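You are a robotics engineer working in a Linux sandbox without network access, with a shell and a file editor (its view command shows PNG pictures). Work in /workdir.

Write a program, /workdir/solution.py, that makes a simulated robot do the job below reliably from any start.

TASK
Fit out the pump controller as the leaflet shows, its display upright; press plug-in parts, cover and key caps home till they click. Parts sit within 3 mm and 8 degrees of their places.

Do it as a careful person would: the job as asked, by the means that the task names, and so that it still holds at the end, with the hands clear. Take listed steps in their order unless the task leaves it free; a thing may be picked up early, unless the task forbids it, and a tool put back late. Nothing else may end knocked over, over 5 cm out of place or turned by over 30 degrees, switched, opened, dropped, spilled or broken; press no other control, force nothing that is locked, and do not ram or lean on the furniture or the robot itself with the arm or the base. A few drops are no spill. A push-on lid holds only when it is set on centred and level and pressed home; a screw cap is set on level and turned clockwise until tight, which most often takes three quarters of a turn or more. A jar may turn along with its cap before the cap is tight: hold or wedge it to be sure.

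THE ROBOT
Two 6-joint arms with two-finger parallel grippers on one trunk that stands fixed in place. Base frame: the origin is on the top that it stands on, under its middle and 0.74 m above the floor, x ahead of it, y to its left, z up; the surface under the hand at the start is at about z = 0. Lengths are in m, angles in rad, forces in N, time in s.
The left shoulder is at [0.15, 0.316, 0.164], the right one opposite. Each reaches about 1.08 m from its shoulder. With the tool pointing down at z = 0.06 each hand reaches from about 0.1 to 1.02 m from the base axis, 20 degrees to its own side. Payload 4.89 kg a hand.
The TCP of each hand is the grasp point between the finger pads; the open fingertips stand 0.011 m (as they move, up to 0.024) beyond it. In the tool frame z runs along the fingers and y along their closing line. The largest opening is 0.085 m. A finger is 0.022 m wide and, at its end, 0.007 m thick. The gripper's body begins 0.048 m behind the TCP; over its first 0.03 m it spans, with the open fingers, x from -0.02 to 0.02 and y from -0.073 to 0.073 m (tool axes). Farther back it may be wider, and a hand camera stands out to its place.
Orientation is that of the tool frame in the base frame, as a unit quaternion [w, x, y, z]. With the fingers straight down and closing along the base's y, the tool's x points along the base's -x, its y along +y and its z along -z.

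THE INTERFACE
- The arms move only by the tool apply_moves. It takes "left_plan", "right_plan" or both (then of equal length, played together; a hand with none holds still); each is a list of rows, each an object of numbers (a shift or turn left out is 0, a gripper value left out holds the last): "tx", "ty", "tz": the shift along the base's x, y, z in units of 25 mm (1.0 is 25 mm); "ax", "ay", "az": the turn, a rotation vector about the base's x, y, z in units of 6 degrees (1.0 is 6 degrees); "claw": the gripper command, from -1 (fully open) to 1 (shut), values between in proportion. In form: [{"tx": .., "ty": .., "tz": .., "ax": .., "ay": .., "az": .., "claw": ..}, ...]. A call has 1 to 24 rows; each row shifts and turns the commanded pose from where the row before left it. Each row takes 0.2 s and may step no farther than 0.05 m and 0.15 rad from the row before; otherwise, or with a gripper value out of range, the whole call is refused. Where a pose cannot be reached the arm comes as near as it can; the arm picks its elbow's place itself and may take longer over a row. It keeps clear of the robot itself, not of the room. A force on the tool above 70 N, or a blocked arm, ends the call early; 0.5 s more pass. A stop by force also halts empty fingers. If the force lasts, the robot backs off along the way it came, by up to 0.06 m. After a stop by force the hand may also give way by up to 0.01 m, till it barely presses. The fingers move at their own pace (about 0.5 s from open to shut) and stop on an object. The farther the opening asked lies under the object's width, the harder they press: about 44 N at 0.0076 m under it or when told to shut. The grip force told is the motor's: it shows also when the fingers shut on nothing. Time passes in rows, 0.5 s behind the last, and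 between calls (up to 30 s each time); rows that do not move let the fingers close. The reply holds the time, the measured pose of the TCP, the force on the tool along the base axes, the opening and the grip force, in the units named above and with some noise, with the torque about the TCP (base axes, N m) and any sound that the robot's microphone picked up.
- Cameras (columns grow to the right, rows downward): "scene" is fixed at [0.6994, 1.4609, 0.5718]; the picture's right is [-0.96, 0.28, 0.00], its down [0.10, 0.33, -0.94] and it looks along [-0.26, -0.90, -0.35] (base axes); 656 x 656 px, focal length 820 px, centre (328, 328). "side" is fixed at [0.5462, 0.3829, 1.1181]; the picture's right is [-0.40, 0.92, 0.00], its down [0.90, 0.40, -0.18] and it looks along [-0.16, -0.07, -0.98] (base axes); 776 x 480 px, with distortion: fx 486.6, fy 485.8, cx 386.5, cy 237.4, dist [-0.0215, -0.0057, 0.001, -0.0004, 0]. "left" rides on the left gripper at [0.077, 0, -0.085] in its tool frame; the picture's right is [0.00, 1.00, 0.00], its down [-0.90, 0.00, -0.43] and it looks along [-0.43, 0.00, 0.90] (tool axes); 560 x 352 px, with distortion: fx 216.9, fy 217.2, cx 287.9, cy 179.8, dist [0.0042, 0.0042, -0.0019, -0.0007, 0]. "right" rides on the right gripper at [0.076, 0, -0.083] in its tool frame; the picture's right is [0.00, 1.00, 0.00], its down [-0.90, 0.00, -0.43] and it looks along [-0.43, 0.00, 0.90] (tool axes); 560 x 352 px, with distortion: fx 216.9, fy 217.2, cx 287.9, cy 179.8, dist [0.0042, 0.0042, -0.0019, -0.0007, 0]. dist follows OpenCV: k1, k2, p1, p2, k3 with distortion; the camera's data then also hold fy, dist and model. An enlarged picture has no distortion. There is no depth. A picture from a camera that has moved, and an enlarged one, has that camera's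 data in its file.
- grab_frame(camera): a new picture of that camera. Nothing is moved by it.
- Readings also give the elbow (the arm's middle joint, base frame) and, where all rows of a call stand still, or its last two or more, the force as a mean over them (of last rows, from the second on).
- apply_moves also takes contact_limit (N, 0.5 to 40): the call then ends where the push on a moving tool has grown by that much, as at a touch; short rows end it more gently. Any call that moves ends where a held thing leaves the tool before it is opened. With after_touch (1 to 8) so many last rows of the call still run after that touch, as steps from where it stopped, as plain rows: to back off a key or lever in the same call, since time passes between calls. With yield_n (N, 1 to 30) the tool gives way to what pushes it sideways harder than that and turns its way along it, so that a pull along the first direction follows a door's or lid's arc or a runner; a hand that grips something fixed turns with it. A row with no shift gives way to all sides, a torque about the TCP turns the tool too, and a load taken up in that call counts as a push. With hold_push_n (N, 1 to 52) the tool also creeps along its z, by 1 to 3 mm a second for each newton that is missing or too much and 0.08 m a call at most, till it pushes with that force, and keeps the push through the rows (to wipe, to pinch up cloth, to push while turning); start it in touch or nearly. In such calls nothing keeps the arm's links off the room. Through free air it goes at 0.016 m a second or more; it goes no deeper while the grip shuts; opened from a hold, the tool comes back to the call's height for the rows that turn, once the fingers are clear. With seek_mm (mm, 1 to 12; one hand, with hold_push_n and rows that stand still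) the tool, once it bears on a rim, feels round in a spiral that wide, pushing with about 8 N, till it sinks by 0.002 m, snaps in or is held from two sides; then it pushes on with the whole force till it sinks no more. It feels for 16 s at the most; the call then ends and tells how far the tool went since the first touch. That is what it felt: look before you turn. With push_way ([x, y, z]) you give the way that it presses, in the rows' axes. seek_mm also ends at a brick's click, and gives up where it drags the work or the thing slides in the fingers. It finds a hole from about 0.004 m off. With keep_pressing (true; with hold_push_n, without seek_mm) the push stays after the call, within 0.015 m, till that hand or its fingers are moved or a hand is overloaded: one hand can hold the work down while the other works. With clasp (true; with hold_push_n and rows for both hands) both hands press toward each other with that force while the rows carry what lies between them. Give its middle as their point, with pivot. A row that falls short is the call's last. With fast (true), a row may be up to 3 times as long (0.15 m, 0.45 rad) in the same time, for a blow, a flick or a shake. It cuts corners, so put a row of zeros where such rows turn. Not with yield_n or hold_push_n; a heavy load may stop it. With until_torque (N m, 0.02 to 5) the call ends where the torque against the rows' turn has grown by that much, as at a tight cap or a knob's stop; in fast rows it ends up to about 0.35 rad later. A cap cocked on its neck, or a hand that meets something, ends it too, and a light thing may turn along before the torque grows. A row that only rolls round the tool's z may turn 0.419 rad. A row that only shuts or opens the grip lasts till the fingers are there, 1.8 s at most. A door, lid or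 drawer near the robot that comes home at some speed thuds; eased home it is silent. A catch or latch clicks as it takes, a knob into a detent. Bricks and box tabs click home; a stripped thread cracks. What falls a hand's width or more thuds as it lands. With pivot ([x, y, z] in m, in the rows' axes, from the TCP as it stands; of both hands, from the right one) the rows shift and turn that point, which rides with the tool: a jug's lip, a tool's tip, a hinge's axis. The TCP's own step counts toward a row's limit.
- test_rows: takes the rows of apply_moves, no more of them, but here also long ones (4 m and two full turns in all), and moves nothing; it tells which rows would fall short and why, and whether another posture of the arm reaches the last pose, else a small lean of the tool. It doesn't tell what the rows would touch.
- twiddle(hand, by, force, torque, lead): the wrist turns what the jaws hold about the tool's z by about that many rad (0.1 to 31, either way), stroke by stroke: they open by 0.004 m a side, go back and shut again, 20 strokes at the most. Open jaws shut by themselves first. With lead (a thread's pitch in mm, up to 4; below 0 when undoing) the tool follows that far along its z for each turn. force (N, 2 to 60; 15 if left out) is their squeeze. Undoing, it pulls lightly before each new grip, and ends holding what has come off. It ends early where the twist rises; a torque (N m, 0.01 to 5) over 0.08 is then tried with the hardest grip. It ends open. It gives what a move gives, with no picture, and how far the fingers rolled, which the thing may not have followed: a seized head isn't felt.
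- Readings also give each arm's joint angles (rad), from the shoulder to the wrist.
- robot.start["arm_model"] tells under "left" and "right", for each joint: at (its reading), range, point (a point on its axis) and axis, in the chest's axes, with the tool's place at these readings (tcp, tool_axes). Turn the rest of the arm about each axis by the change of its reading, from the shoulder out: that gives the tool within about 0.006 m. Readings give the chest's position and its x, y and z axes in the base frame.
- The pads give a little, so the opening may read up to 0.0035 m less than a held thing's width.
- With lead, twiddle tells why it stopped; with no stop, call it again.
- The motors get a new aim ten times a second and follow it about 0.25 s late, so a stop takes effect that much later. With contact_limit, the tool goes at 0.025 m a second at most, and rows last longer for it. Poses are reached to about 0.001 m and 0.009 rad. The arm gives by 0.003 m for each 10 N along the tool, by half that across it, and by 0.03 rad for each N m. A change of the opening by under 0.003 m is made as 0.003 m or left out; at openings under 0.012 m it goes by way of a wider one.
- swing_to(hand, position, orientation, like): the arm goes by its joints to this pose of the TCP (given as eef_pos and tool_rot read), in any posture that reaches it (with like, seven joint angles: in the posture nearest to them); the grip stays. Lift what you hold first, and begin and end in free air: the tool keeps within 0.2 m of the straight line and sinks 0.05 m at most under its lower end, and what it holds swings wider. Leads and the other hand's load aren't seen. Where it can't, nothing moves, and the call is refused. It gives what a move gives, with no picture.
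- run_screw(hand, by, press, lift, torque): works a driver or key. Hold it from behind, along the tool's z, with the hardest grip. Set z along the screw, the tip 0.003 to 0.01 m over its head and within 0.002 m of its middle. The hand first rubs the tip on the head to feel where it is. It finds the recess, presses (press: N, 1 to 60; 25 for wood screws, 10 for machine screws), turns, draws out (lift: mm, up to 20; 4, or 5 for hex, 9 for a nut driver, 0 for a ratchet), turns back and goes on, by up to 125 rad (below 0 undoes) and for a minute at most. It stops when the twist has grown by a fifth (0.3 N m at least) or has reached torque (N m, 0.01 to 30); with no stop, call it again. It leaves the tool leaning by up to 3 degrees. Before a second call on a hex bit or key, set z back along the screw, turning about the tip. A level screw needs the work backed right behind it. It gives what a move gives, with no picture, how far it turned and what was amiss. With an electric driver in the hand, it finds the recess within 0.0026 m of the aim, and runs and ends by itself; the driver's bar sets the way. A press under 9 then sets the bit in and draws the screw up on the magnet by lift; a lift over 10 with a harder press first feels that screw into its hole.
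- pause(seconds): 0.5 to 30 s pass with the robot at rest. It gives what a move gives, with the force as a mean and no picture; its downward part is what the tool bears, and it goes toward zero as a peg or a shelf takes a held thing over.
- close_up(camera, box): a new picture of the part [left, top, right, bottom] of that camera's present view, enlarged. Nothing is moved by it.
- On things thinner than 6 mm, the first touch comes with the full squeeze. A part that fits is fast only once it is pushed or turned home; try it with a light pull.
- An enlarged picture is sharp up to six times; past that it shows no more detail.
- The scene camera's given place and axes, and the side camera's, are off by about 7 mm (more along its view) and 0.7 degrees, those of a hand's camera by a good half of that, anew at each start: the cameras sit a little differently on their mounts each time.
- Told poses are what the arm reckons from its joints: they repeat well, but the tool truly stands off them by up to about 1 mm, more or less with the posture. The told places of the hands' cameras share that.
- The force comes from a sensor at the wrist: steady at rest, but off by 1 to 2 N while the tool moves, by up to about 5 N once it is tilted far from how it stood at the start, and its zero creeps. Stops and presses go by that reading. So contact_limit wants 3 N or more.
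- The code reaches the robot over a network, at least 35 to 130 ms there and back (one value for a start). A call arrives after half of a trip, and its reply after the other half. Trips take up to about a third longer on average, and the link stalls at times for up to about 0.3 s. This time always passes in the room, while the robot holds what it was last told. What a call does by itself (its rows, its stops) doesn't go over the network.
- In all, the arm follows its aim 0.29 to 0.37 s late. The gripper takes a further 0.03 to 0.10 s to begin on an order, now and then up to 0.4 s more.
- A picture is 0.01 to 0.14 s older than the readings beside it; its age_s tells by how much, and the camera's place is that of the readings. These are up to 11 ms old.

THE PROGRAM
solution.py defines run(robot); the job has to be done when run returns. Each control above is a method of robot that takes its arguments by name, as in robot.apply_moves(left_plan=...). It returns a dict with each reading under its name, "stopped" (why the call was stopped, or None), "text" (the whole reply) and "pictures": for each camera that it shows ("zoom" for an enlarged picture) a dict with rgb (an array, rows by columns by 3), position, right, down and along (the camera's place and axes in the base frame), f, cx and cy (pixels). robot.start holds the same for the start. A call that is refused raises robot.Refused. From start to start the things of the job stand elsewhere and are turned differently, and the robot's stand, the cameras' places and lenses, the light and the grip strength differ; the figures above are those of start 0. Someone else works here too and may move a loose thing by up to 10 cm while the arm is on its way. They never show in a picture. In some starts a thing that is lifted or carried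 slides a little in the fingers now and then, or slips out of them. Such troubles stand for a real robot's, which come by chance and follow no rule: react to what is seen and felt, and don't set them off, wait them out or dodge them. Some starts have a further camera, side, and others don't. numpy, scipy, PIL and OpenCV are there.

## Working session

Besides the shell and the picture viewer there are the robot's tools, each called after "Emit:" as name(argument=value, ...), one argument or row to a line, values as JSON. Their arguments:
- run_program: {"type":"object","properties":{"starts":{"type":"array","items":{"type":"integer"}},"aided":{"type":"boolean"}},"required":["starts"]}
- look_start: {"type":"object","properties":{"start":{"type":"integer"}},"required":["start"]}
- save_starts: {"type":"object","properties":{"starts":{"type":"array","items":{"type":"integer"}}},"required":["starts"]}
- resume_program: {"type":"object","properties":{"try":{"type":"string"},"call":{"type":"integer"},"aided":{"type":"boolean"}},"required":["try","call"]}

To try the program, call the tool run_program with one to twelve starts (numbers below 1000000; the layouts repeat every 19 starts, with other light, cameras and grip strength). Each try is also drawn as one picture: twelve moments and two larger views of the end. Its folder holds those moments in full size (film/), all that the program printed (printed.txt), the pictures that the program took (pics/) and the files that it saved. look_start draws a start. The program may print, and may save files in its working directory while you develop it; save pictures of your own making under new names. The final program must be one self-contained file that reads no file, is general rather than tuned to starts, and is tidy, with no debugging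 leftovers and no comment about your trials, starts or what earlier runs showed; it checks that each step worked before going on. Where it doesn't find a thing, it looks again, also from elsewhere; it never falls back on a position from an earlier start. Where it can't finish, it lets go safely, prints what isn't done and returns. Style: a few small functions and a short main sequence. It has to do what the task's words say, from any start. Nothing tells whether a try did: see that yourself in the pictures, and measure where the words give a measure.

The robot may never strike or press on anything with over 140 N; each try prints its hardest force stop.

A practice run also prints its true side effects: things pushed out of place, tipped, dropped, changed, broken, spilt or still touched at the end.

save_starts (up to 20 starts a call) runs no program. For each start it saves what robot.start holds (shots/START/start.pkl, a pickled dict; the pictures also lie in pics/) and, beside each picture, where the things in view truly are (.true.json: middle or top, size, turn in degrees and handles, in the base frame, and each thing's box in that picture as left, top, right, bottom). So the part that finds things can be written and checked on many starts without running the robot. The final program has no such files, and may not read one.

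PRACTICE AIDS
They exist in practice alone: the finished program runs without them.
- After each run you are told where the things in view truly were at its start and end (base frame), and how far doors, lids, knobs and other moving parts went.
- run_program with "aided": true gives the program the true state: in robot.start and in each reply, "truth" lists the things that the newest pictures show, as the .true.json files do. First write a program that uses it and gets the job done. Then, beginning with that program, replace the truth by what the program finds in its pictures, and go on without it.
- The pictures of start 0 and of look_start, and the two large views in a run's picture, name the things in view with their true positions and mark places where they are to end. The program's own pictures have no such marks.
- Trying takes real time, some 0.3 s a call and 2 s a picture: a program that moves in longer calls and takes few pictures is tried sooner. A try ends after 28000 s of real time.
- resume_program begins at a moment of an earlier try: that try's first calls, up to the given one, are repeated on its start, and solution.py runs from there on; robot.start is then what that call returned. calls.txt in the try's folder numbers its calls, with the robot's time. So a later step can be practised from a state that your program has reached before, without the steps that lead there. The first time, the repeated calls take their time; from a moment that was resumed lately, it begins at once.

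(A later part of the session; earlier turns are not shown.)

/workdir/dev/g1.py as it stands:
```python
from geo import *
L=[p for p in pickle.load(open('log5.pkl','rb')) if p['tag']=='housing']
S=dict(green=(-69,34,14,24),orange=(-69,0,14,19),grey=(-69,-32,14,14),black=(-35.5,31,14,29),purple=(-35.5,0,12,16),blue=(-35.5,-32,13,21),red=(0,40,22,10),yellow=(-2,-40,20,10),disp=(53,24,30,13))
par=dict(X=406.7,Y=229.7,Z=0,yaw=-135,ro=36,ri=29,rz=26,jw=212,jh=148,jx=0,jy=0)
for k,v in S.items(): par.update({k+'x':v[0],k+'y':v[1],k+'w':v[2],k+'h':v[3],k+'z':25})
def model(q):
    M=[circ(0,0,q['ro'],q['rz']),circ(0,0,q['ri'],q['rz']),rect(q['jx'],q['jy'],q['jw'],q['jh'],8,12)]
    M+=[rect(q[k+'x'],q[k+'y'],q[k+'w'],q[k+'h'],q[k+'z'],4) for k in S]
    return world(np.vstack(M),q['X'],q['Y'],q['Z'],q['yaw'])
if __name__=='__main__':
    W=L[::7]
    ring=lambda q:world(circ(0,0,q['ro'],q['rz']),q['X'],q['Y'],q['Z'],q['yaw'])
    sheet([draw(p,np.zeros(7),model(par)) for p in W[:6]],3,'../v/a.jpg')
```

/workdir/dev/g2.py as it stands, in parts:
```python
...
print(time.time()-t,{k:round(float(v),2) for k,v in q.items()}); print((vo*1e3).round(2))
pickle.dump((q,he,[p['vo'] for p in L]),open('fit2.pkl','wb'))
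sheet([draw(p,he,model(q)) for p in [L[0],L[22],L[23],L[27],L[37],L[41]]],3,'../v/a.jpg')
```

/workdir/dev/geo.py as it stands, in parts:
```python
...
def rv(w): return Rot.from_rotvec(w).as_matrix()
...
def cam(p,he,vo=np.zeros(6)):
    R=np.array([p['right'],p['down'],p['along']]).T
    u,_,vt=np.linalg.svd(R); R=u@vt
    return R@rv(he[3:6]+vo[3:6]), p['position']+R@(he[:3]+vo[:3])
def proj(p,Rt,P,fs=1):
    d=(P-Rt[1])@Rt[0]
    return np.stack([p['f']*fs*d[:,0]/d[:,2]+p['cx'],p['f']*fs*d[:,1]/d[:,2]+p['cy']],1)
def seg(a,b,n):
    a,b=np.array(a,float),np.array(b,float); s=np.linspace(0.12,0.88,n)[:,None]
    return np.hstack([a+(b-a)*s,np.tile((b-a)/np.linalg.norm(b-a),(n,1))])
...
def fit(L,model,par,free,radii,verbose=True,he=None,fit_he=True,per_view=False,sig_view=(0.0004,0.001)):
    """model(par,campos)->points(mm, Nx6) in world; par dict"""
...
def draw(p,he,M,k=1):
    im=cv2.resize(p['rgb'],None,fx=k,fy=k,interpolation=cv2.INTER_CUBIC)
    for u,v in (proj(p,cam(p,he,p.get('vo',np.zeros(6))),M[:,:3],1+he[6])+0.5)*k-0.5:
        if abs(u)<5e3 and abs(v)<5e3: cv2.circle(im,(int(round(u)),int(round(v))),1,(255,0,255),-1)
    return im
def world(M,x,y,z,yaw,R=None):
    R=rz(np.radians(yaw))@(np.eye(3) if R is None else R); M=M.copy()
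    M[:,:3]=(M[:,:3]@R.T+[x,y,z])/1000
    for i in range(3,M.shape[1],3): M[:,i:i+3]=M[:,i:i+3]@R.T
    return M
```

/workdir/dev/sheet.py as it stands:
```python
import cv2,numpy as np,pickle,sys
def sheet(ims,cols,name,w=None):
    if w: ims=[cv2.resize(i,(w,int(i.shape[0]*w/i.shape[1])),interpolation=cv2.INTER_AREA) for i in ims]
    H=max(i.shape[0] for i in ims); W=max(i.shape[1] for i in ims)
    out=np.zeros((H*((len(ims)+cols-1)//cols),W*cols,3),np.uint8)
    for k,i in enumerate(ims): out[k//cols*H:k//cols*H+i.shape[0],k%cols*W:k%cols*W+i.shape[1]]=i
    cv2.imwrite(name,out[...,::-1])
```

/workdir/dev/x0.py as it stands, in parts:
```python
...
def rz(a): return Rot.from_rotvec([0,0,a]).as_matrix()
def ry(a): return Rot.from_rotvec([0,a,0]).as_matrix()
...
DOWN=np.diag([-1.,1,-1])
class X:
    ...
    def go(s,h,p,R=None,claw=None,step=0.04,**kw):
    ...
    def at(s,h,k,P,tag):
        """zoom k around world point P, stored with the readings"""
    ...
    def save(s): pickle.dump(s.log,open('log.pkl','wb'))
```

View /workdir/v/a.jpg

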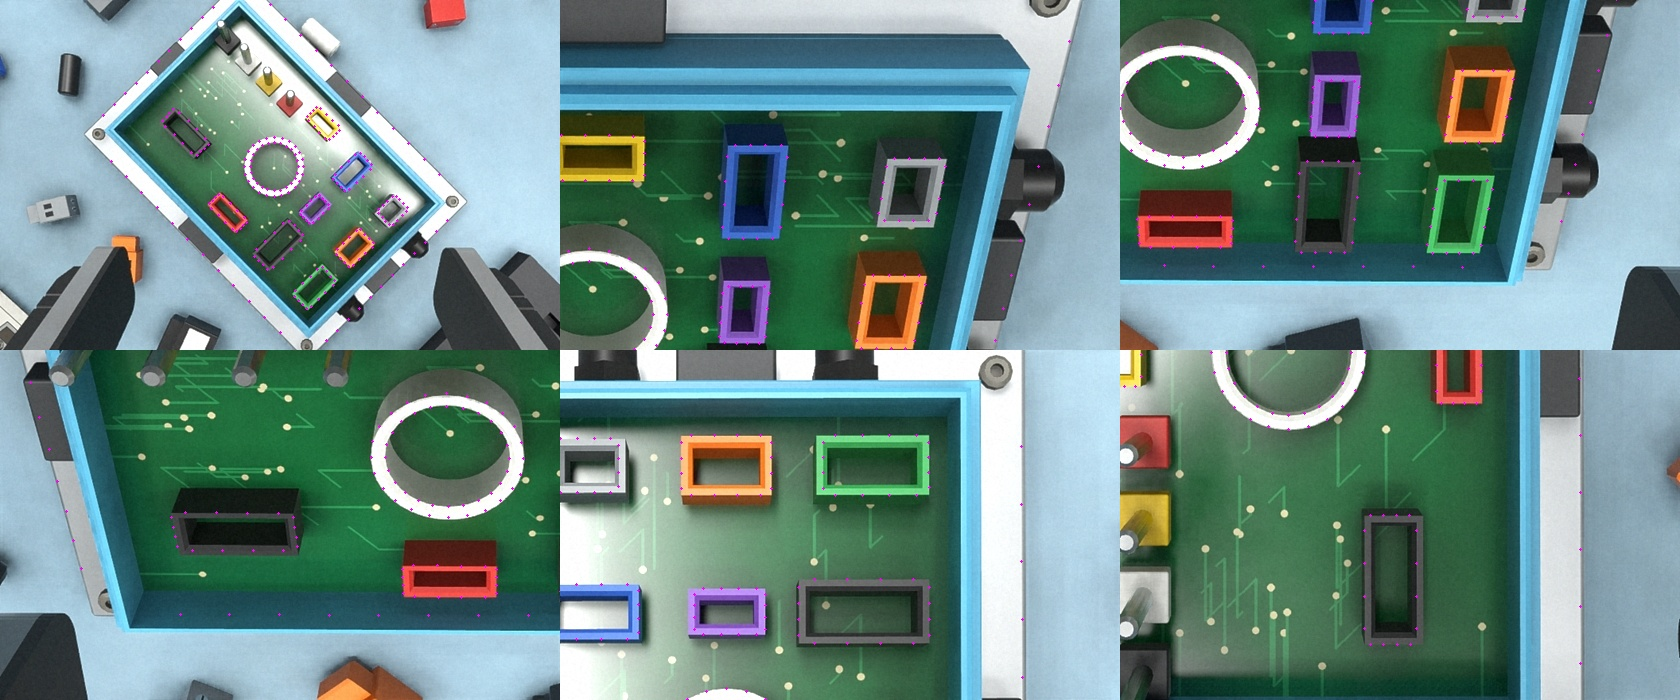

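```bash
cd /workdir/dev; cat > g3.py <<'E'
from g1 import *
import warnings; warnings.simplefilter('ignore')
q,he,vos=pickle.load(open('fit2.pkl','rb'))
for p,v in zip(L,vos): p['vo']=v
def plane(L,he,pose,x0,x1,y0,y1,z,res,axes=None):
    u,v=np.meshgrid(np.arange(x0,x1,res),np.arange(y1,y0,-res))
    P=np.stack([u,v,u*0+z],-1).reshape(-1,3)
    if axes: P=P[:,axes]
    P=world(P,*pose); out=[]
    for p in L:
        uv=proj(p,cam(p,he,p.get('vo',np.zeros(6))),P).astype('f4').reshape(*u.shape,2)
        out.append(cv2.remap(p['rgb'].astype('f4'),uv[...,0],uv[...,1],cv2.INTER_LINEAR,borderValue=(np.nan,)*3))
    return np.array(out)
def grid(im,x0,x1,y0,y1,res,step=10):
    im=np.ascontiguousarray(np.nan_to_num(im).clip(0,255).astype('u1'))
    for x in range(int(np.ceil(x0/step))*step,int(x1),step):
        u=int(round((x-x0)/res)); cv2.line(im,(u,0),(u,8),(255,0,255),1); cv2.putText(im,str(x),(u-10,22),0,0.4,(255,0,255))
    for y in range(int(np.ceil(y0/step))*step,int(y1),step):
        v=int(round((y1-y)/res)); cv2.line(im,(0,v),(8,v),(255,0,255),1); cv2.putText(im,str(y),(10,v+4),0,0.4,(255,0,255))
    return im
pose=(q['X'],q['Y'],0,q['yaw'])
Z=[p for i,p in enumerate(L) if i%7]
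def peaks(prof,x0,res,th=6):
    g=np.linalg.norm(prof[2:]-prof[:-2],axis=1)
    return [round(float(x0+res*(i+1)),1) for i in range(1,len(g)-1) if g[i]>th and g[i]>=g[i-1] and g[i]>g[i+1]]
if __name__=='__main__':
    for k,(x,y,w,h) in S.items():
        a=np.nanmean(plane(Z,he,pose,x-20,x+20,y-20,y+20,31.25,0.05),0)
        print(k,'x',peaks(a[360:440].mean(0),x-20,0.05,2),'y',peaks(a[:,360:440].mean(1)[::-1],y-20+0.05,0.05,2))
    a=np.nanmean(plane(Z,he,pose,-25,25,-25,25,32.25,0.05),0); print('ring',peaks(a[490:510].mean(0),-25,0.05,2),peaks(a[:,490:510].mean(1),-25,0.05,2))
    # sharpness against height for several patches
    for name,b in dict(board=(25,45,-10,10),lipx=(78,92,-20,20),lipy=(15,35,48,62),sw=(14,28,-42,-28),stem=(55,62,-38,-31),jigblock=(-20,20,60,74),screw=(94,104,-74,-60)).items():
        zs=np.arange(4,58,0.5); s=[]
        for z in zs:
            a=np.nanmean(plane(Z,he,pose,*b,z,0.25),0); s.append(np.nansum(np.diff(a,axis=0)**2)+np.nansum(np.diff(a,axis=1)**2))
        s=np.array(s); print(name,[(float(zs[i]),round(float(s[i]/s.max()),2)) for i in range(1,len(s)-1) if s[i]>s[i-1] and s[i]>s[i+1] and s[i]>0.4*s.max()])
E
python3 g3.py
```

```text
green x [-88.6, -87.5, -86.9, -86.4, -85.8, -84.5, -82.8, -82.2, -82.0, -80.3, -80.2, -76.7, -75.8, -75.5, -74.3, -73.8, -73.0, -64.5, -63.8, -63.3, -62.6, -62.2, -61.8, -60.1, -59.5, -54.8] y [14.4, 15.8, 19.9, 20.2, 20.6, 21.1, 21.7, 22.1, 22.6, 23.1, 25.4, 26.1, 43.2, 43.6, 44.9, 46.0, 46.4, 48.2, 51.9, 52.8, 53.2, 53.7]
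orange x [-88.5, -87.7, -87.3, -86.3, -85.8, -85.1, -84.5, -84.0, -82.8, -82.3, -82.1, -81.8, -80.2, -77.8, -76.7, -75.8, -74.3, -73.0, -72.5, -70.7, -69.5, -69.5, -69.0, -68.0, -67.9, -64.5, -63.8, -62.6, -62.2, -60.0, -59.0, -58.6, -58.3, -54.6, -54.5] y [-19.4, -16.1, -11.9, -10.3, -8.8, -7.7, -6.0, -5.4, -5.2, -5.0, 7.8, 8.8, 10.4, 11.9, 12.1, 12.3, 14.4, 15.8, 19.9]
grey x [-88.5, -87.6, -86.5, -85.8, -84.5, -84.0, -82.8, -82.0, -80.2, -77.8, -77.3, -77.0, -76.7, -76.2, -75.2, -74.8, -73.7, -72.4, -71.8, -71.3, -70.2, -69.4, -68.8, -68.6, -66.8, -65.6, -65.5, -65.2, -64.3, -63.2, -62.8, -60.7, -59.5, -58.8, -58.3, -57.8, -56.3, -54.5, -54.4, -53.0] y [-50.6, -49.3, -49.0, -48.7, -48.5, -47.2, -47.0, -41.9, -39.8, -38.2, -37.5, -37.1, -35.7, -34.7, -34.5, -25.6, -24.7, -23.6, -23.1, -22.2, -21.3, -20.8, -20.6, -19.5, -16.1]
black x [-54.8, -54.6, -42.8, -41.3, -40.1, -39.6, -39.0, -31.1, -30.6, -30.2, -29.8, -28.2, -27.5, -27.4, -21.4, -19.9] y [11.7, 16.0, 16.5, 18.1, 19.0, 22.0, 23.7, 42.2, 43.2, 43.5, 44.9, 46.4, 48.2]
purple x [-54.6, -54.5, -40.9, -39.3, -38.1, -37.5, -37.0, -35.8, -32.8, -32.4, -31.8, -30.2, -29.4, -29.2, -27.1, -25.0, -19.0, -18.5, -17.8, -17.1, -15.8] y [-19.3, -18.2, -17.6, -17.3, -17.0, -11.8, -9.6, -8.8, -7.7, -7.3, -6.1, -5.0, -4.2, -3.9, -3.7, 5.8, 6.3, 7.3, 8.9, 10.8, 11.0, 11.7, 15.9, 16.5, 18.1, 19.0]
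blue x [-54.5, -54.4, -53.0, -48.6, -48.2, -47.4, -41.9, -40.3, -39.8, -39.1, -38.6, -38.0, -37.1, -36.8, -36.7, -32.1, -31.6, -31.2, -30.8, -29.2, -28.4, -19.7] y [-51.9, -50.6, -49.2, -49.0, -48.8, -48.6, -48.4, -48.1, -44.9, -43.0, -41.3, -40.1, -38.7, -38.0, -37.8, -34.8, -28.5, -22.9, -21.6, -21.2, -20.1, -19.3, -18.2, -17.6, -17.3, -17.1]
red x [-19.3, -15.4, -11.9, -10.3, -9.3, 4.9, 9.2, 10.3, 11.9, 16.6, 17.9] y [31.7, 32.7, 34.2, 35.8, 36.7, 40.2, 40.4, 41.5, 42.0, 42.1, 42.5, 43.3, 44.9, 52.9, 53.2, 53.6, 54.2, 54.6, 54.9, 55.3, 56.5, 56.6, 57.2, 57.5, 58.2, 58.7, 59.2]
yellow x [-19.6, -18.9, -18.2, -15.4, -15.1, -14.7, -11.9, -10.3, -9.8, -9.3, -8.8, -0.6, -0.5, 0.2, 4.7, 5.2, 5.6, 6.2, 7.9, 8.5, 9.4, 9.6, 10.7, 14.5, 15.1] y [-59.9, -59.2, -58.8, -58.2, -56.8, -56.2, -55.6, -55.4, -55.0, -54.5, -53.6, -53.2, -52.5, -51.9, -50.7, -49.1, -48.7, -47.5, -44.9, -43.3, -42.5, -42.2, -42.2, -41.6, -40.6, -39.7, -39.4, -39.1, -37.1, -36.7, -35.8, -34.7, -34.2, -33.1, -32.7, -32.0, -31.2, -28.4, -27.2]
disp x [36.0, 37.7, 39.4, 40.1, 40.5, 40.6, 40.8, 42.8, 53.7, 59.5, 62.2, 64.0, 64.8, 65.1, 65.5, 66.1, 67.6] y [9.6, 9.8, 10.2, 11.2, 12.4, 14.0, 14.7, 16.8, 17.4, 19.1, 19.5, 19.9, 20.4, 27.4, 27.9, 28.5, 28.9, 29.6, 30.8, 31.2, 36.5]
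ring [-23.4, -17.9, -15.8, -14.5, -9.1, -7.7, -6.6, -1.3, -0.6, 0.2, 4.4, 5.7, 8.8, 12.2, 13.6, 14.5, 15.0, 15.8, 17.9, 18.5, 20.4, 23.9] [-17.9, -17.1, -16.2, -16.0, -15.7, -15.3, -14.9, -14.4, -13.7, -8.8, -3.2, -1.4, 0.2, 1.6, 3.2, 6.4, 7.8, 8.0, 8.8, 9.3, 9.5, 9.9, 11.7, 12.8, 13.9, 14.6, 15.0, 15.5, 15.7, 15.9, 17.6]
board [(21.0, 1.0)]
lipx [(28.5, 0.45), (31.0, 0.49), (35.0, 1.0), (40.0, 0.44), (41.5, 0.48), (43.5, 0.44), (45.5, 0.47), (48.0, 0.43)]
lipy [(29.0, 0.45), (31.5, 0.41), (35.0, 1.0), (38.5, 0.44)]
sw [(15.0, 0.45), (18.0, 0.46), (26.5, 1.0), (28.5, 0.78), (43.5, 0.45), (45.0, 0.45), (47.0, 0.43), (53.5, 1.0), (57.0, 0.46)]
stem [(53.5, 1.0)]
jigblock [(8.5, 0.45), (13.0, 0.6), (15.0, 0.79), (17.5, 1.0), (20.5, 0.64), (21.5, 0.63), (22.5, 0.59), (26.0, 0.46), (27.0, 0.45), (28.0, 0.43), (29.0, 0.43)]
screw [(6.0, 0.51), (10.5, 1.0), (25.0, 0.6)]
```

```bash
cd /workdir/dev; cat > g4.py <<'E'
from g3 import *
a=grid(np.nanmedian(plane(Z,he,pose,-110,110,-78,78,31.25,0.16),0),-110,110,-78,78,0.16)
b=grid(np.nanmedian(plane(Z,he,pose,10,100,-62,-20,53.5,0.16),0),10,100,-62,-20,0.16)
c=grid(np.nanmedian(plane(Z,he,pose,10,100,-62,-20,35,0.16),0),10,100,-62,-20,0.16)
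d=grid(np.nanmedian(plane(Z,he,pose,10,100,-62,-20,27,0.16),0),10,100,-62,-20,0.16)
r=np.vstack([b,c,d]); r=np.vstack([r,np.zeros((a.shape[0]-r.shape[0],r.shape[1],3),'u1')])
cv2.imwrite('../v/a.jpg',np.hstack([a,r])[...,::-1])
E
python3 g4.py
```

```text
bash:  1326 Killed                     python3 g4.py
```

View /workdir/v/a.jpg

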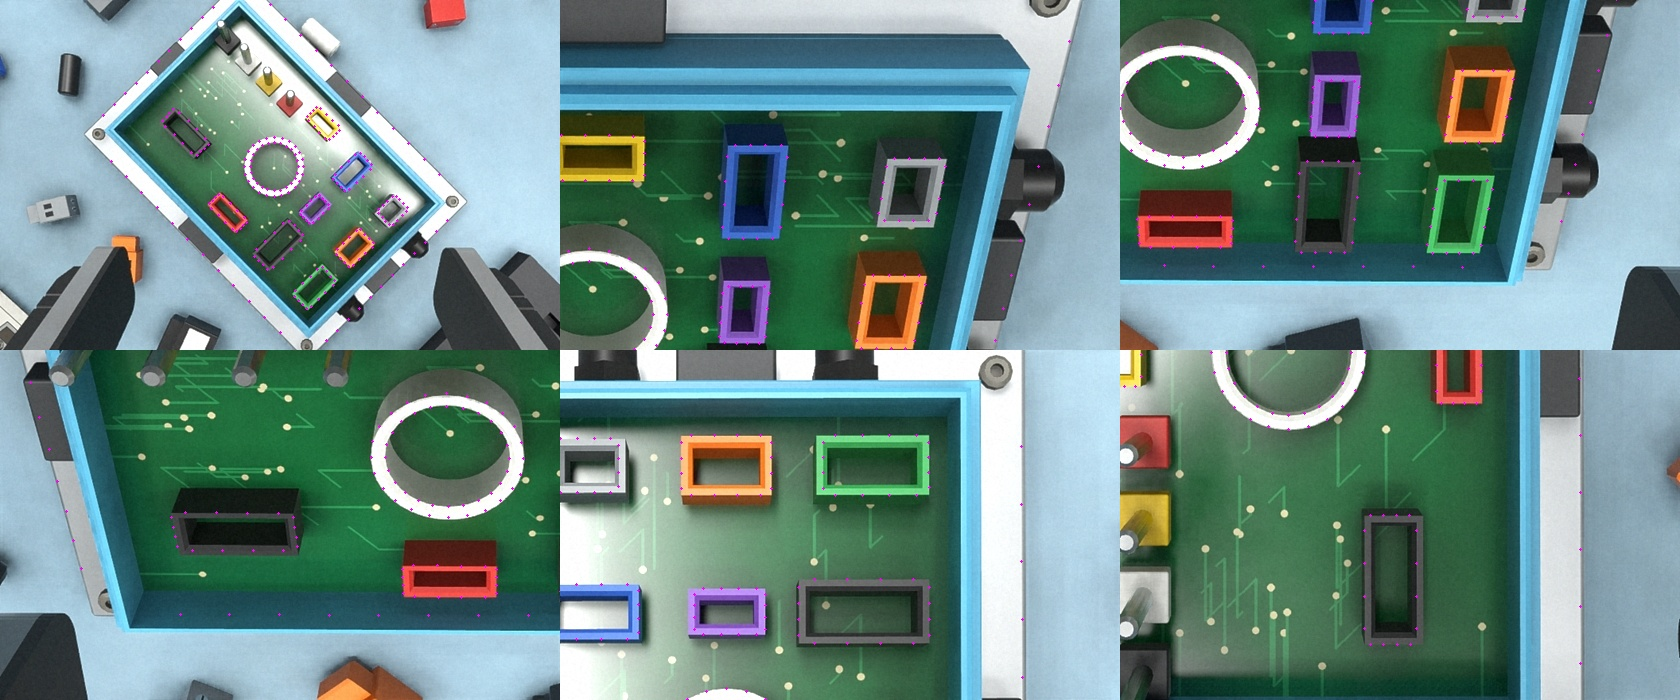

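```bash
cd /workdir/dev; cat > g4.py <<'E'
from g3 import *
def mean(L,*a):
    s=0;n=0
    for p in L:
        i=plane([p],he,pose,*a)[0]; ok=np.isfinite(i); s=s+np.where(ok,i,0); n=n+ok
    return s/np.maximum(n,1)
if __name__=='__main__':
  a=grid(mean(Z,-110,110,-78,78,31.25,0.2),-110,110,-78,78,0.2)
  r=np.vstack([grid(mean(Z,10,100,-62,-22,z,0.16),10,100,-62,-22,0.16) for z in (53.5,35,27)])
  r=np.vstack([r,np.zeros((a.shape[0]-r.shape[0],r.shape[1],3),'u1')])
  cv2.imwrite('../v/a.jpg',np.hstack([a,r])[...,::-1])
E
python3 g4.py
```

```text
(no output)
```

View /workdir/v/a.jpg

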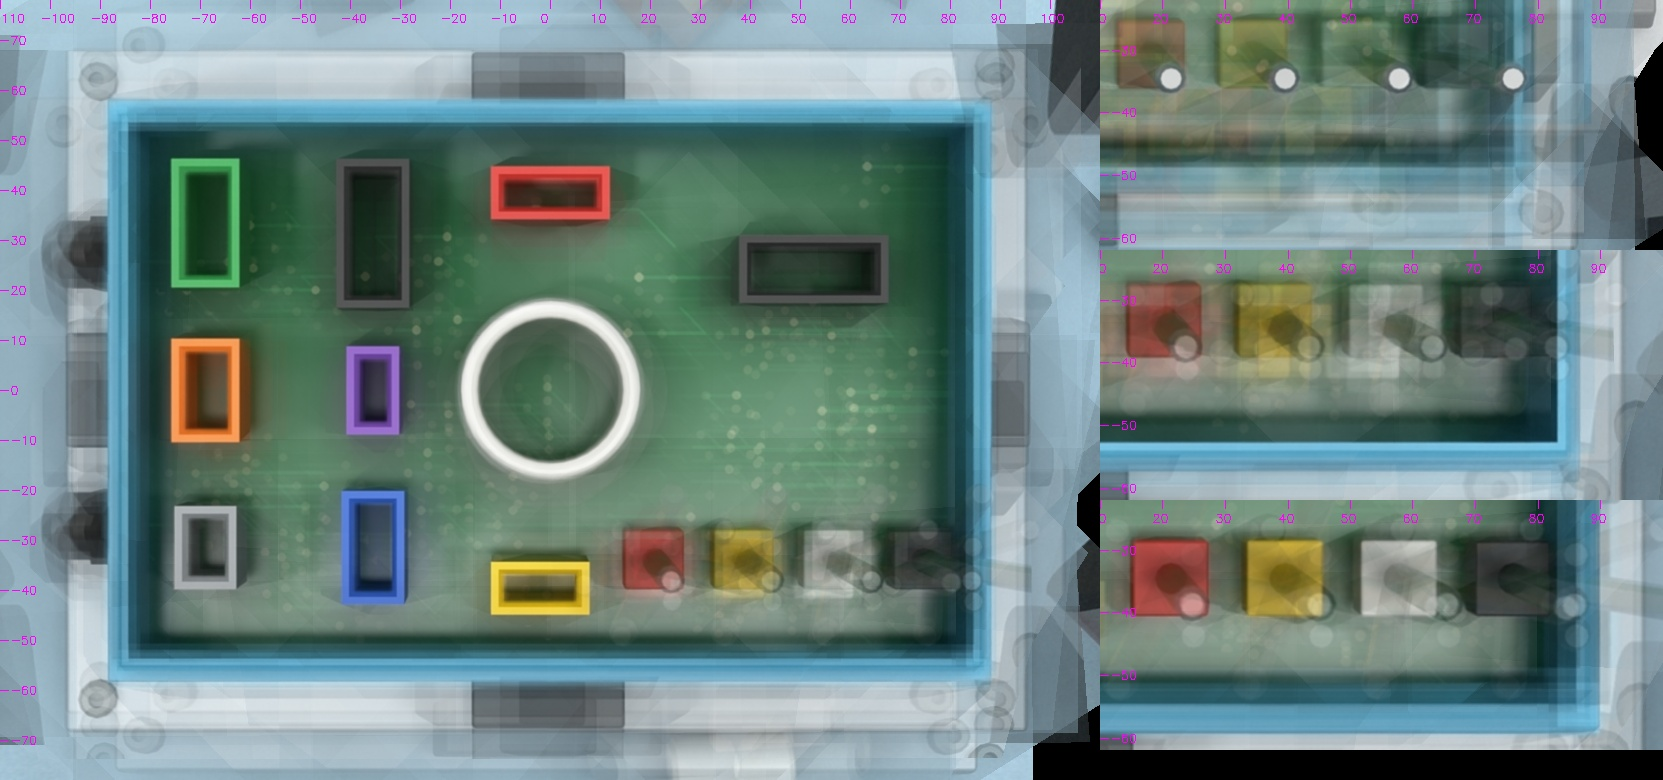

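```bash
cd /workdir/dev
cat > g5.py <<'E'
from geo import *
A=pickle.load(open('log5.pkl','rb')); _,he,_=pickle.load(open('fit2.pkl','rb'))
def box(w,h,z0,z1,n=8,skip_top=False):
    out=[]; c=np.array([0,0,(z0+z1)/2]); hs=np.array([w,h,z1-z0])/2
    for a in range(3):
        b,d=(a+1)%3,(a+2)%3
        for s in(-1,1):
            for t in(-1,1):
                e=np.eye(3); m=c+s*hs[b]*e[b]+t*hs[d]*e[d]
                if skip_top and a!=2 and m[2]>c[2]: continue
                out.append(np.hstack([seg(m-hs[a]*e[a],m+hs[a]*e[a],n),np.tile(s*e[b],(n,1)),np.tile(t*e[d],(n,1))]))
    return np.vstack(out)
def face(w,z0,z1,x,n=5):
    c=[(x,-w/2,z0),(x,w/2,z0),(x,w/2,z1),(x,-w/2,z1)]
    M=np.vstack([seg(c[i],c[(i+1)%4],n) for i in range(4)]); return np.hstack([M,np.tile([1,0,0,1,0,0],(len(M),1))])
def model(q):
    M=[box(q['T'],q['W'],q['h'],q['L']),box(q['t'],q['w'],0,q['h'],5,True)]
    if 'lw' in q: M.append(face(q['lw'],q['l0'],q['l1'],q['T']/2))
    M=np.vstack(M); M[:,2]-=14
    return world(M,q['X'],q['Y'],q['Z'],q['yaw'],rv([0,-np.pi/2,0]))
P=dict(green=(769,397,14,24,29,8,20),orange=(466,133,14,19,29,8,15),greyp=(435,84,14,14,29,6.8,11),relay=(521,174,14,29,33,9,24),purple=(264,261,12,16,27,5,12),blue=(342,36,13,21,27,7,17),rfuse=(299,340,12,22,25,5,18),yfuse=(524,540,12,18,25,5,14))
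ims=[]
for k,(X,Y,T,W,Ln,t,w) in P.items():
    L=[p for p in A if p['tag']==k]; best=None
    for p in L:
        p['img']=cv2.GaussianBlur(p['rgb'].astype('f4'),(0,0),0.8); g=cv2.GaussianBlur(p['img'],(0,0),3)
        p['g']=np.minimum(np.sqrt((cv2.Sobel(g,-1,1,0)**2+cv2.Sobel(g,-1,0,1)**2).sum(2)),40)
    for yaw in range(0,360,4):
      for dx in(-1,0,1):
       for dy in(-1,0,1):
        q=dict(X=X+dx,Y=Y+dy,Z=T/2+1,yaw=yaw,T=T,W=W,L=Ln,h=9.5,t=t,w=w); M=model(q); s=0
        for p in L:
            Rt=cam(p,he); v=Rt[1]-M[:,:3]; ok=np.maximum((v*M[:,6:9]).sum(1),(v*M[:,9:]).sum(1))>0
            uv=proj(p,Rt,M[ok,:3]); s+=map_coordinates(p['g'],uv.T[::-1],order=0).mean()
        if best is None or s>best[0]: best=s,q
    q=best[1]
    if k in('relay','purple','blue'): q.update(lw=W*0.75,l0=9.5+(Ln-9.5)*0.25,l1=9.5+(Ln-9.5)*0.75)
    q,_,_=fit(L,model,q,['X','Y','Z','yaw'],[2,1.5],False,he,False,True)
    q,_,vo=fit(L,model,q,list(q),[1.5,1,0.7],False,he,False,True)
    print(k,{a:round(float(b),1) for a,b in q.items()})
    ims+=[draw(p,he,model(q))[40:320,140:420] for p in L]
sheet(ims,6,'../v/a.jpg')
E
python3 g5.py
```

```text
green {'X': 768.6, 'Y': 397.7, 'Z': 8.7, 'yaw': 134.5, 'T': 13.5, 'W': 24.1, 'L': 29.2, 'h': 9.0, 't': 8.0, 'w': 20.4}
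orange {'X': 465.3, 'Y': 133.0, 'Z': 10.6, 'yaw': 177.7, 'T': 13.3, 'W': 19.0, 'L': 29.1, 'h': 9.5, 't': 6.5, 'w': 15.2}
greyp {'X': 435.4, 'Y': 84.2, 'Z': 7.5, 'yaw': 283.6, 'T': 13.7, 'W': 13.9, 'L': 28.9, 'h': 9.1, 't': 6.9, 'w': 11.3}
relay {'X': 519.8, 'Y': 172.2, 'Z': 8.3, 'yaw': 246.2, 'T': 13.9, 'W': 29.2, 'L': 33.3, 'h': 9.4, 't': 8.4, 'w': 24.5, 'lw': 24.6, 'l0': 14.1, 'l1': 28.5}
purple {'X': 263.4, 'Y': 262.2, 'Z': 5.7, 'yaw': 330.8, 'T': 12.1, 'W': 15.8, 'L': 26.7, 'h': 9.1, 't': 5.3, 'w': 12.3, 'lw': 11.4, 'l0': 13.5, 'l1': 21.9}
blue {'X': 342.0, 'Y': 35.8, 'Z': 7.3, 'yaw': 111.2, 'T': 12.8, 'W': 21.1, 'L': 27.0, 'h': 9.2, 't': 6.9, 'w': 17.4, 'lw': 16.4, 'l0': 14.1, 'l1': 22.4}
rfuse {'X': 301.1, 'Y': 340.5, 'Z': 6.1, 'yaw': 187.4, 'T': 12.0, 'W': 21.9, 'L': 25.3, 'h': 9.6, 't': 5.1, 'w': 18.4}
yfuse {'X': 522.2, 'Y': 540.4, 'Z': 7.1, 'yaw': 19.9, 'T': 11.7, 'W': 18.1, 'L': 24.5, 'h': 8.6, 't': 5.3, 'w': 14.3}
```

View /workdir/v/a.jpg

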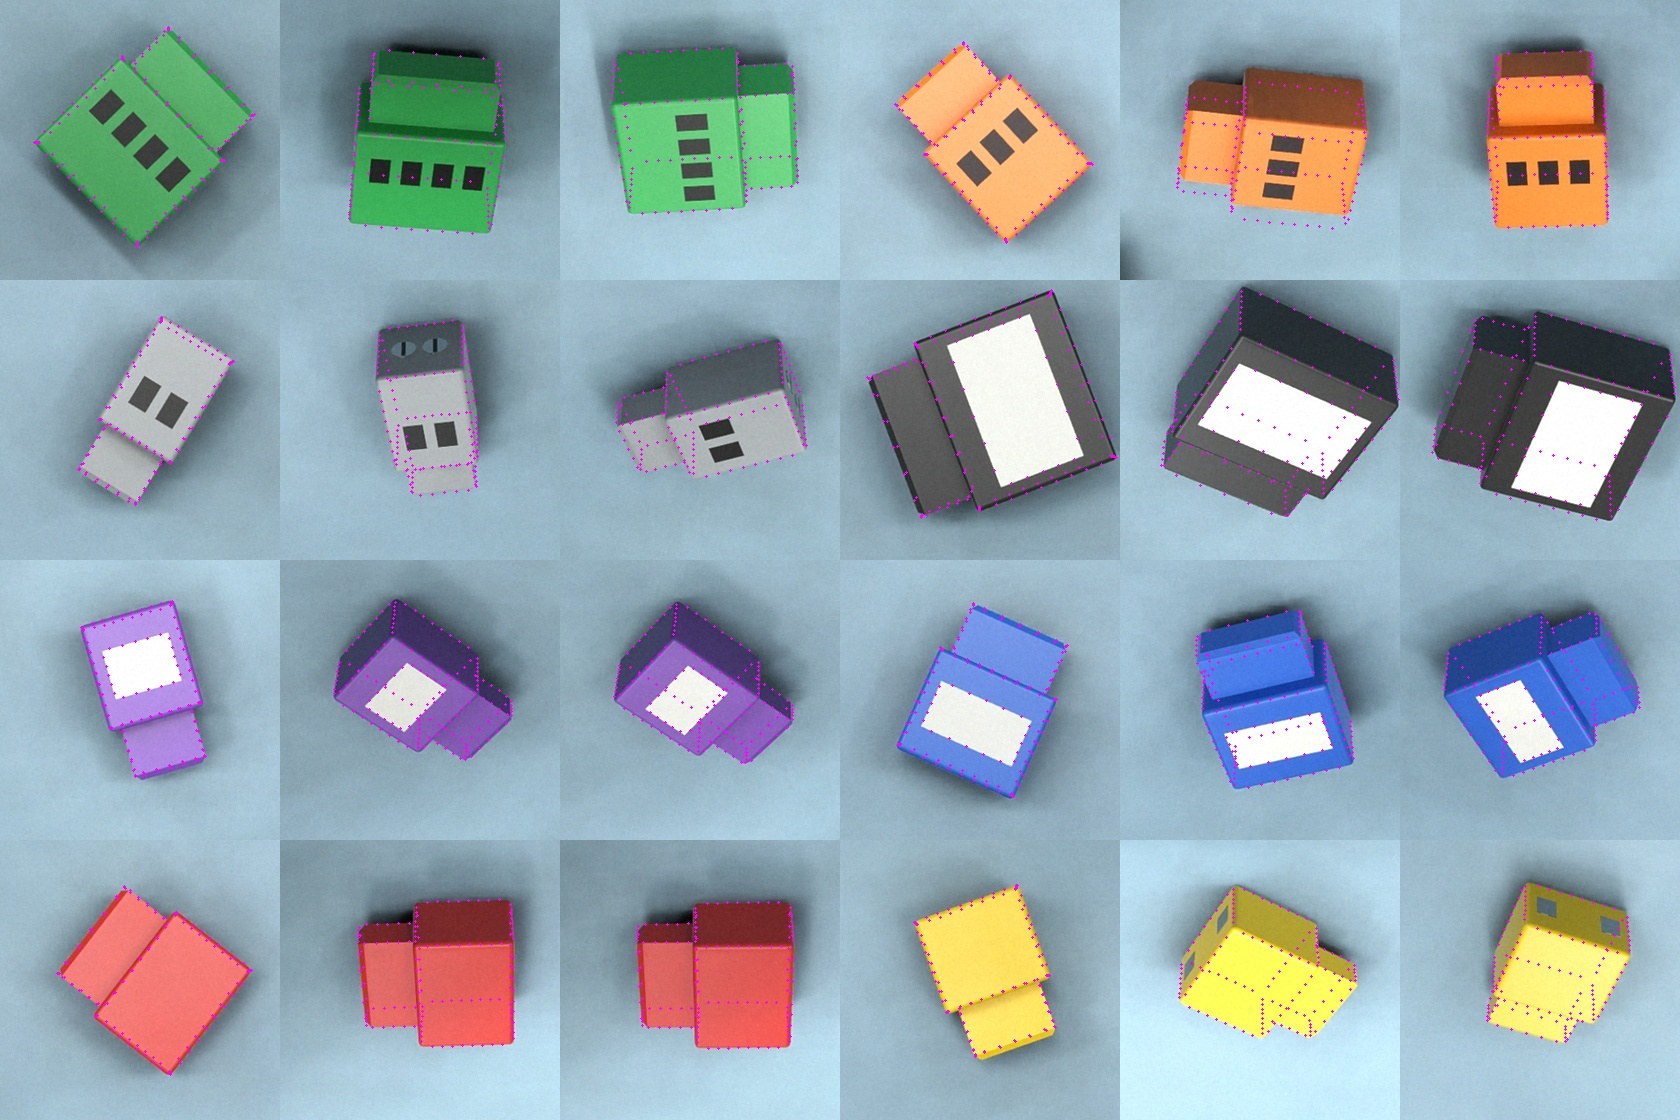

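```bash
cd /workdir
cat dev/x0.py > solution.py; cat >> solution.py <<'E'
def run(robot):
    x=X(robot); D=np.radians; x.log=[]
    def scene(P,tag,k=5):
        c=robot.start['pictures']['scene']; d=np.array(P)-c['position']
        u=c['f']*(d@c['right'])/(d@c['along'])+c['cx']; v=c['f']*(d@c['down'])/(d@c['along'])+c['cy']; h=328/k
        u=np.clip(u,h,656-h); v=np.clip(v,h,656-h)
        pic=robot.close_up(camera='scene',box=[int(u-h),int(v-h),int(u+h),int(v+h)])['pictures']['zoom']
        pic['tag']=tag; pic['read']={k:v for k,v in x.last.items() if k not in('pictures','text')}; x.log.append(pic)
    P=np.array([0.45,0.45,0.1])
    # the right hand looks at the left gripper from the side
    for yaw,claw in [(-14,-1),(76,-1),(76,0.3),(76,0.7),(76,1),(-14,1)]:
        x.go('left',P,rz(D(yaw))@DOWN,claw=claw); x.last=robot.pause(seconds=1); print(claw,x.last['left_width'])
        scene(P+[0,0,0.06],'grip',3.3); x.at('left',1.6,P,'fingers')
    x.go('left',[0.45,0.45,0.4],DOWN,claw=-1)
    for tgt,dist,yaw,pitch in [([0,0,0.15],0.45,200,60),([0,0,0.4],0.45,200,75)]:
        pass
    x.go('right',[0.35,-0.3,0.4],DOWN)
    for h,p,yaw,tilt in [('right',[0.25,-0.25,0.35],100,45),('right',[0.25,-0.25,0.5],100,70),('right',[0.35,-0.1,0.4],130,45),('left',[0.3,0.3,0.35],-100,45),('left',[0.3,0.3,0.5],-100,70),('left',[0.1,0.2,0.45],-90,45)]:
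        x.go(h,p,rz(D(yaw))@ry(-D(tilt))@DOWN); x.at(h,1,p,'pole'); print(x.last[h+'_eef_pos'])
    x.go('left',[0.4,0.3,0.42],rz(D(-45))@DOWN)
    for p,yaw,tilt in [([0.4,0.3,0.42],-45,0),([0.55,0.45,0.42],-45,10),([0.3,0.15,0.42],-45,10),([0.65,0.55,0.3],-80,30)]:
        x.go('left',p,rz(D(yaw))@ry(-D(tilt))@DOWN); x.at('left',1,p,'room')
    x.save()
E
```

```text
(no output)
```

Emit:
run_program(
  starts=[0],
)

```text
start 0: the program ran to its end; ended at 57 s after 47 calls; force stops 0; side effects: none; picture: runs/006_start0/film.png
truly, at the start (base frame, m): white capacitor middle [0.253, 0.381, 0.028], turned -47.0 degrees; green terminal plug middle [0.769, 0.397, 0.007], turned 135.0 degrees; orange terminal plug middle [0.466, 0.133, 0.007], turned 178.0 degrees; grey terminal plug middle [0.435, 0.084, 0.007], turned -76.0 degrees; black relay middle [0.521, 0.174, 0.007], turned -114.0 degrees; purple flow module middle [0.264, 0.261, 0.006], turned -29.0 degrees; blue relay middle [0.342, 0.036, 0.007], turned 111.0 degrees; red fuse middle [0.299, 0.34, 0.006], turned 97.0 degrees; yellow fuse middle [0.524, 0.54, 0.006], turned -71.0 degrees; display module middle [0.179, 0.245, 0.017], turned 109.0 degrees; controller cover middle [0.413, -0.12, 0.027], turned -37.0 degrees; red key cap middle [0.061, 0.172, 0.006], turned 121.0 degrees; yellow key cap middle [0.118, -0.066, 0.006], turned -21.0 degrees; white key cap middle [0.321, 0.259, 0.006], turned 138.0 degrees; black key cap middle [0.346, 0.095, 0.006], turned 175.0 degrees; controller housing middle [0.412, 0.235, 0.03], turned -135.0 degrees
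truly, at the end (base frame, m): white capacitor middle [0.253, 0.381, 0.028], turned -47.0 degrees; green terminal plug middle [0.769, 0.397, 0.007], turned 135.0 degrees; orange terminal plug middle [0.466, 0.133, 0.007], turned 178.0 degrees; grey terminal plug middle [0.435, 0.084, 0.007], turned -76.0 degrees; black relay middle [0.521, 0.174, 0.007], turned -114.0 degrees; purple flow module middle [0.264, 0.261, 0.006], turned -29.0 degrees; blue relay middle [0.342, 0.036, 0.007], turned 111.0 degrees; red fuse middle [0.299, 0.34, 0.006], turned 97.0 degrees; yellow fuse middle [0.524, 0.54, 0.006], turned -71.0 degrees; display module middle [0.179, 0.245, 0.017], turned 109.0 degrees; controller cover middle [0.413, -0.12, 0.027], turned -37.0 degrees; red key cap middle [0.061, 0.172, 0.006], turned 121.0 degrees; yellow key cap middle [0.118, -0.066, 0.006], turned -21.0 degrees; white key cap middle [0.321, 0.259, 0.006], turned 138.0 degrees; black key cap middle [0.346, 0.095, 0.006], turned 175.0 degrees; black parts holder middle [0.566, 0.389, 0.007], turned -135.0 degrees
-1 0.0851
-1 0.0851
0.3 0.0293
0.7 0.0125
1 0.0
1 0.0
[0.2504, -0.2503, 0.3495]
[0.2503, -0.2497, 0.4997]
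[0.3501, -0.0998, 0.3999]
[0.2998, 0.2996, 0.351]
[0.3002, 0.2997, 0.4995]
[0.1846, 0.2413, 0.4708]
```

```bash
cd /workdir/dev; cp ../runs/006_start0/log.pkl log6.pkl; cat > g6.py <<'E'
from g3 import *
A=pickle.load(open('log6.pkl','rb'))
ims=[]
for p,ax in zip([p for p in A if p['tag']=='grip'],[0,1,1,1,1,0]):
    t=np.array(p['read']['left_eef_pos'])*1000
    ims.append(grid(plane([p],np.zeros(7),(t[0],t[1],t[2],166),-115,115,-45,200,0,0.5,[0,2,1])[0],-115,115,-45,200,0.5,20))
sheet([ims[i] for i in (0,1,2,4)],4,'../v/a.jpg')
sheet([p['rgb'] for p in A if p['tag'] in('pole','room')]+[p['rgb'] for p in A if p['tag']=='fingers'][2:4],3,'../v/b.jpg')
E
python3 g6.py
```

```text
(no output)
```

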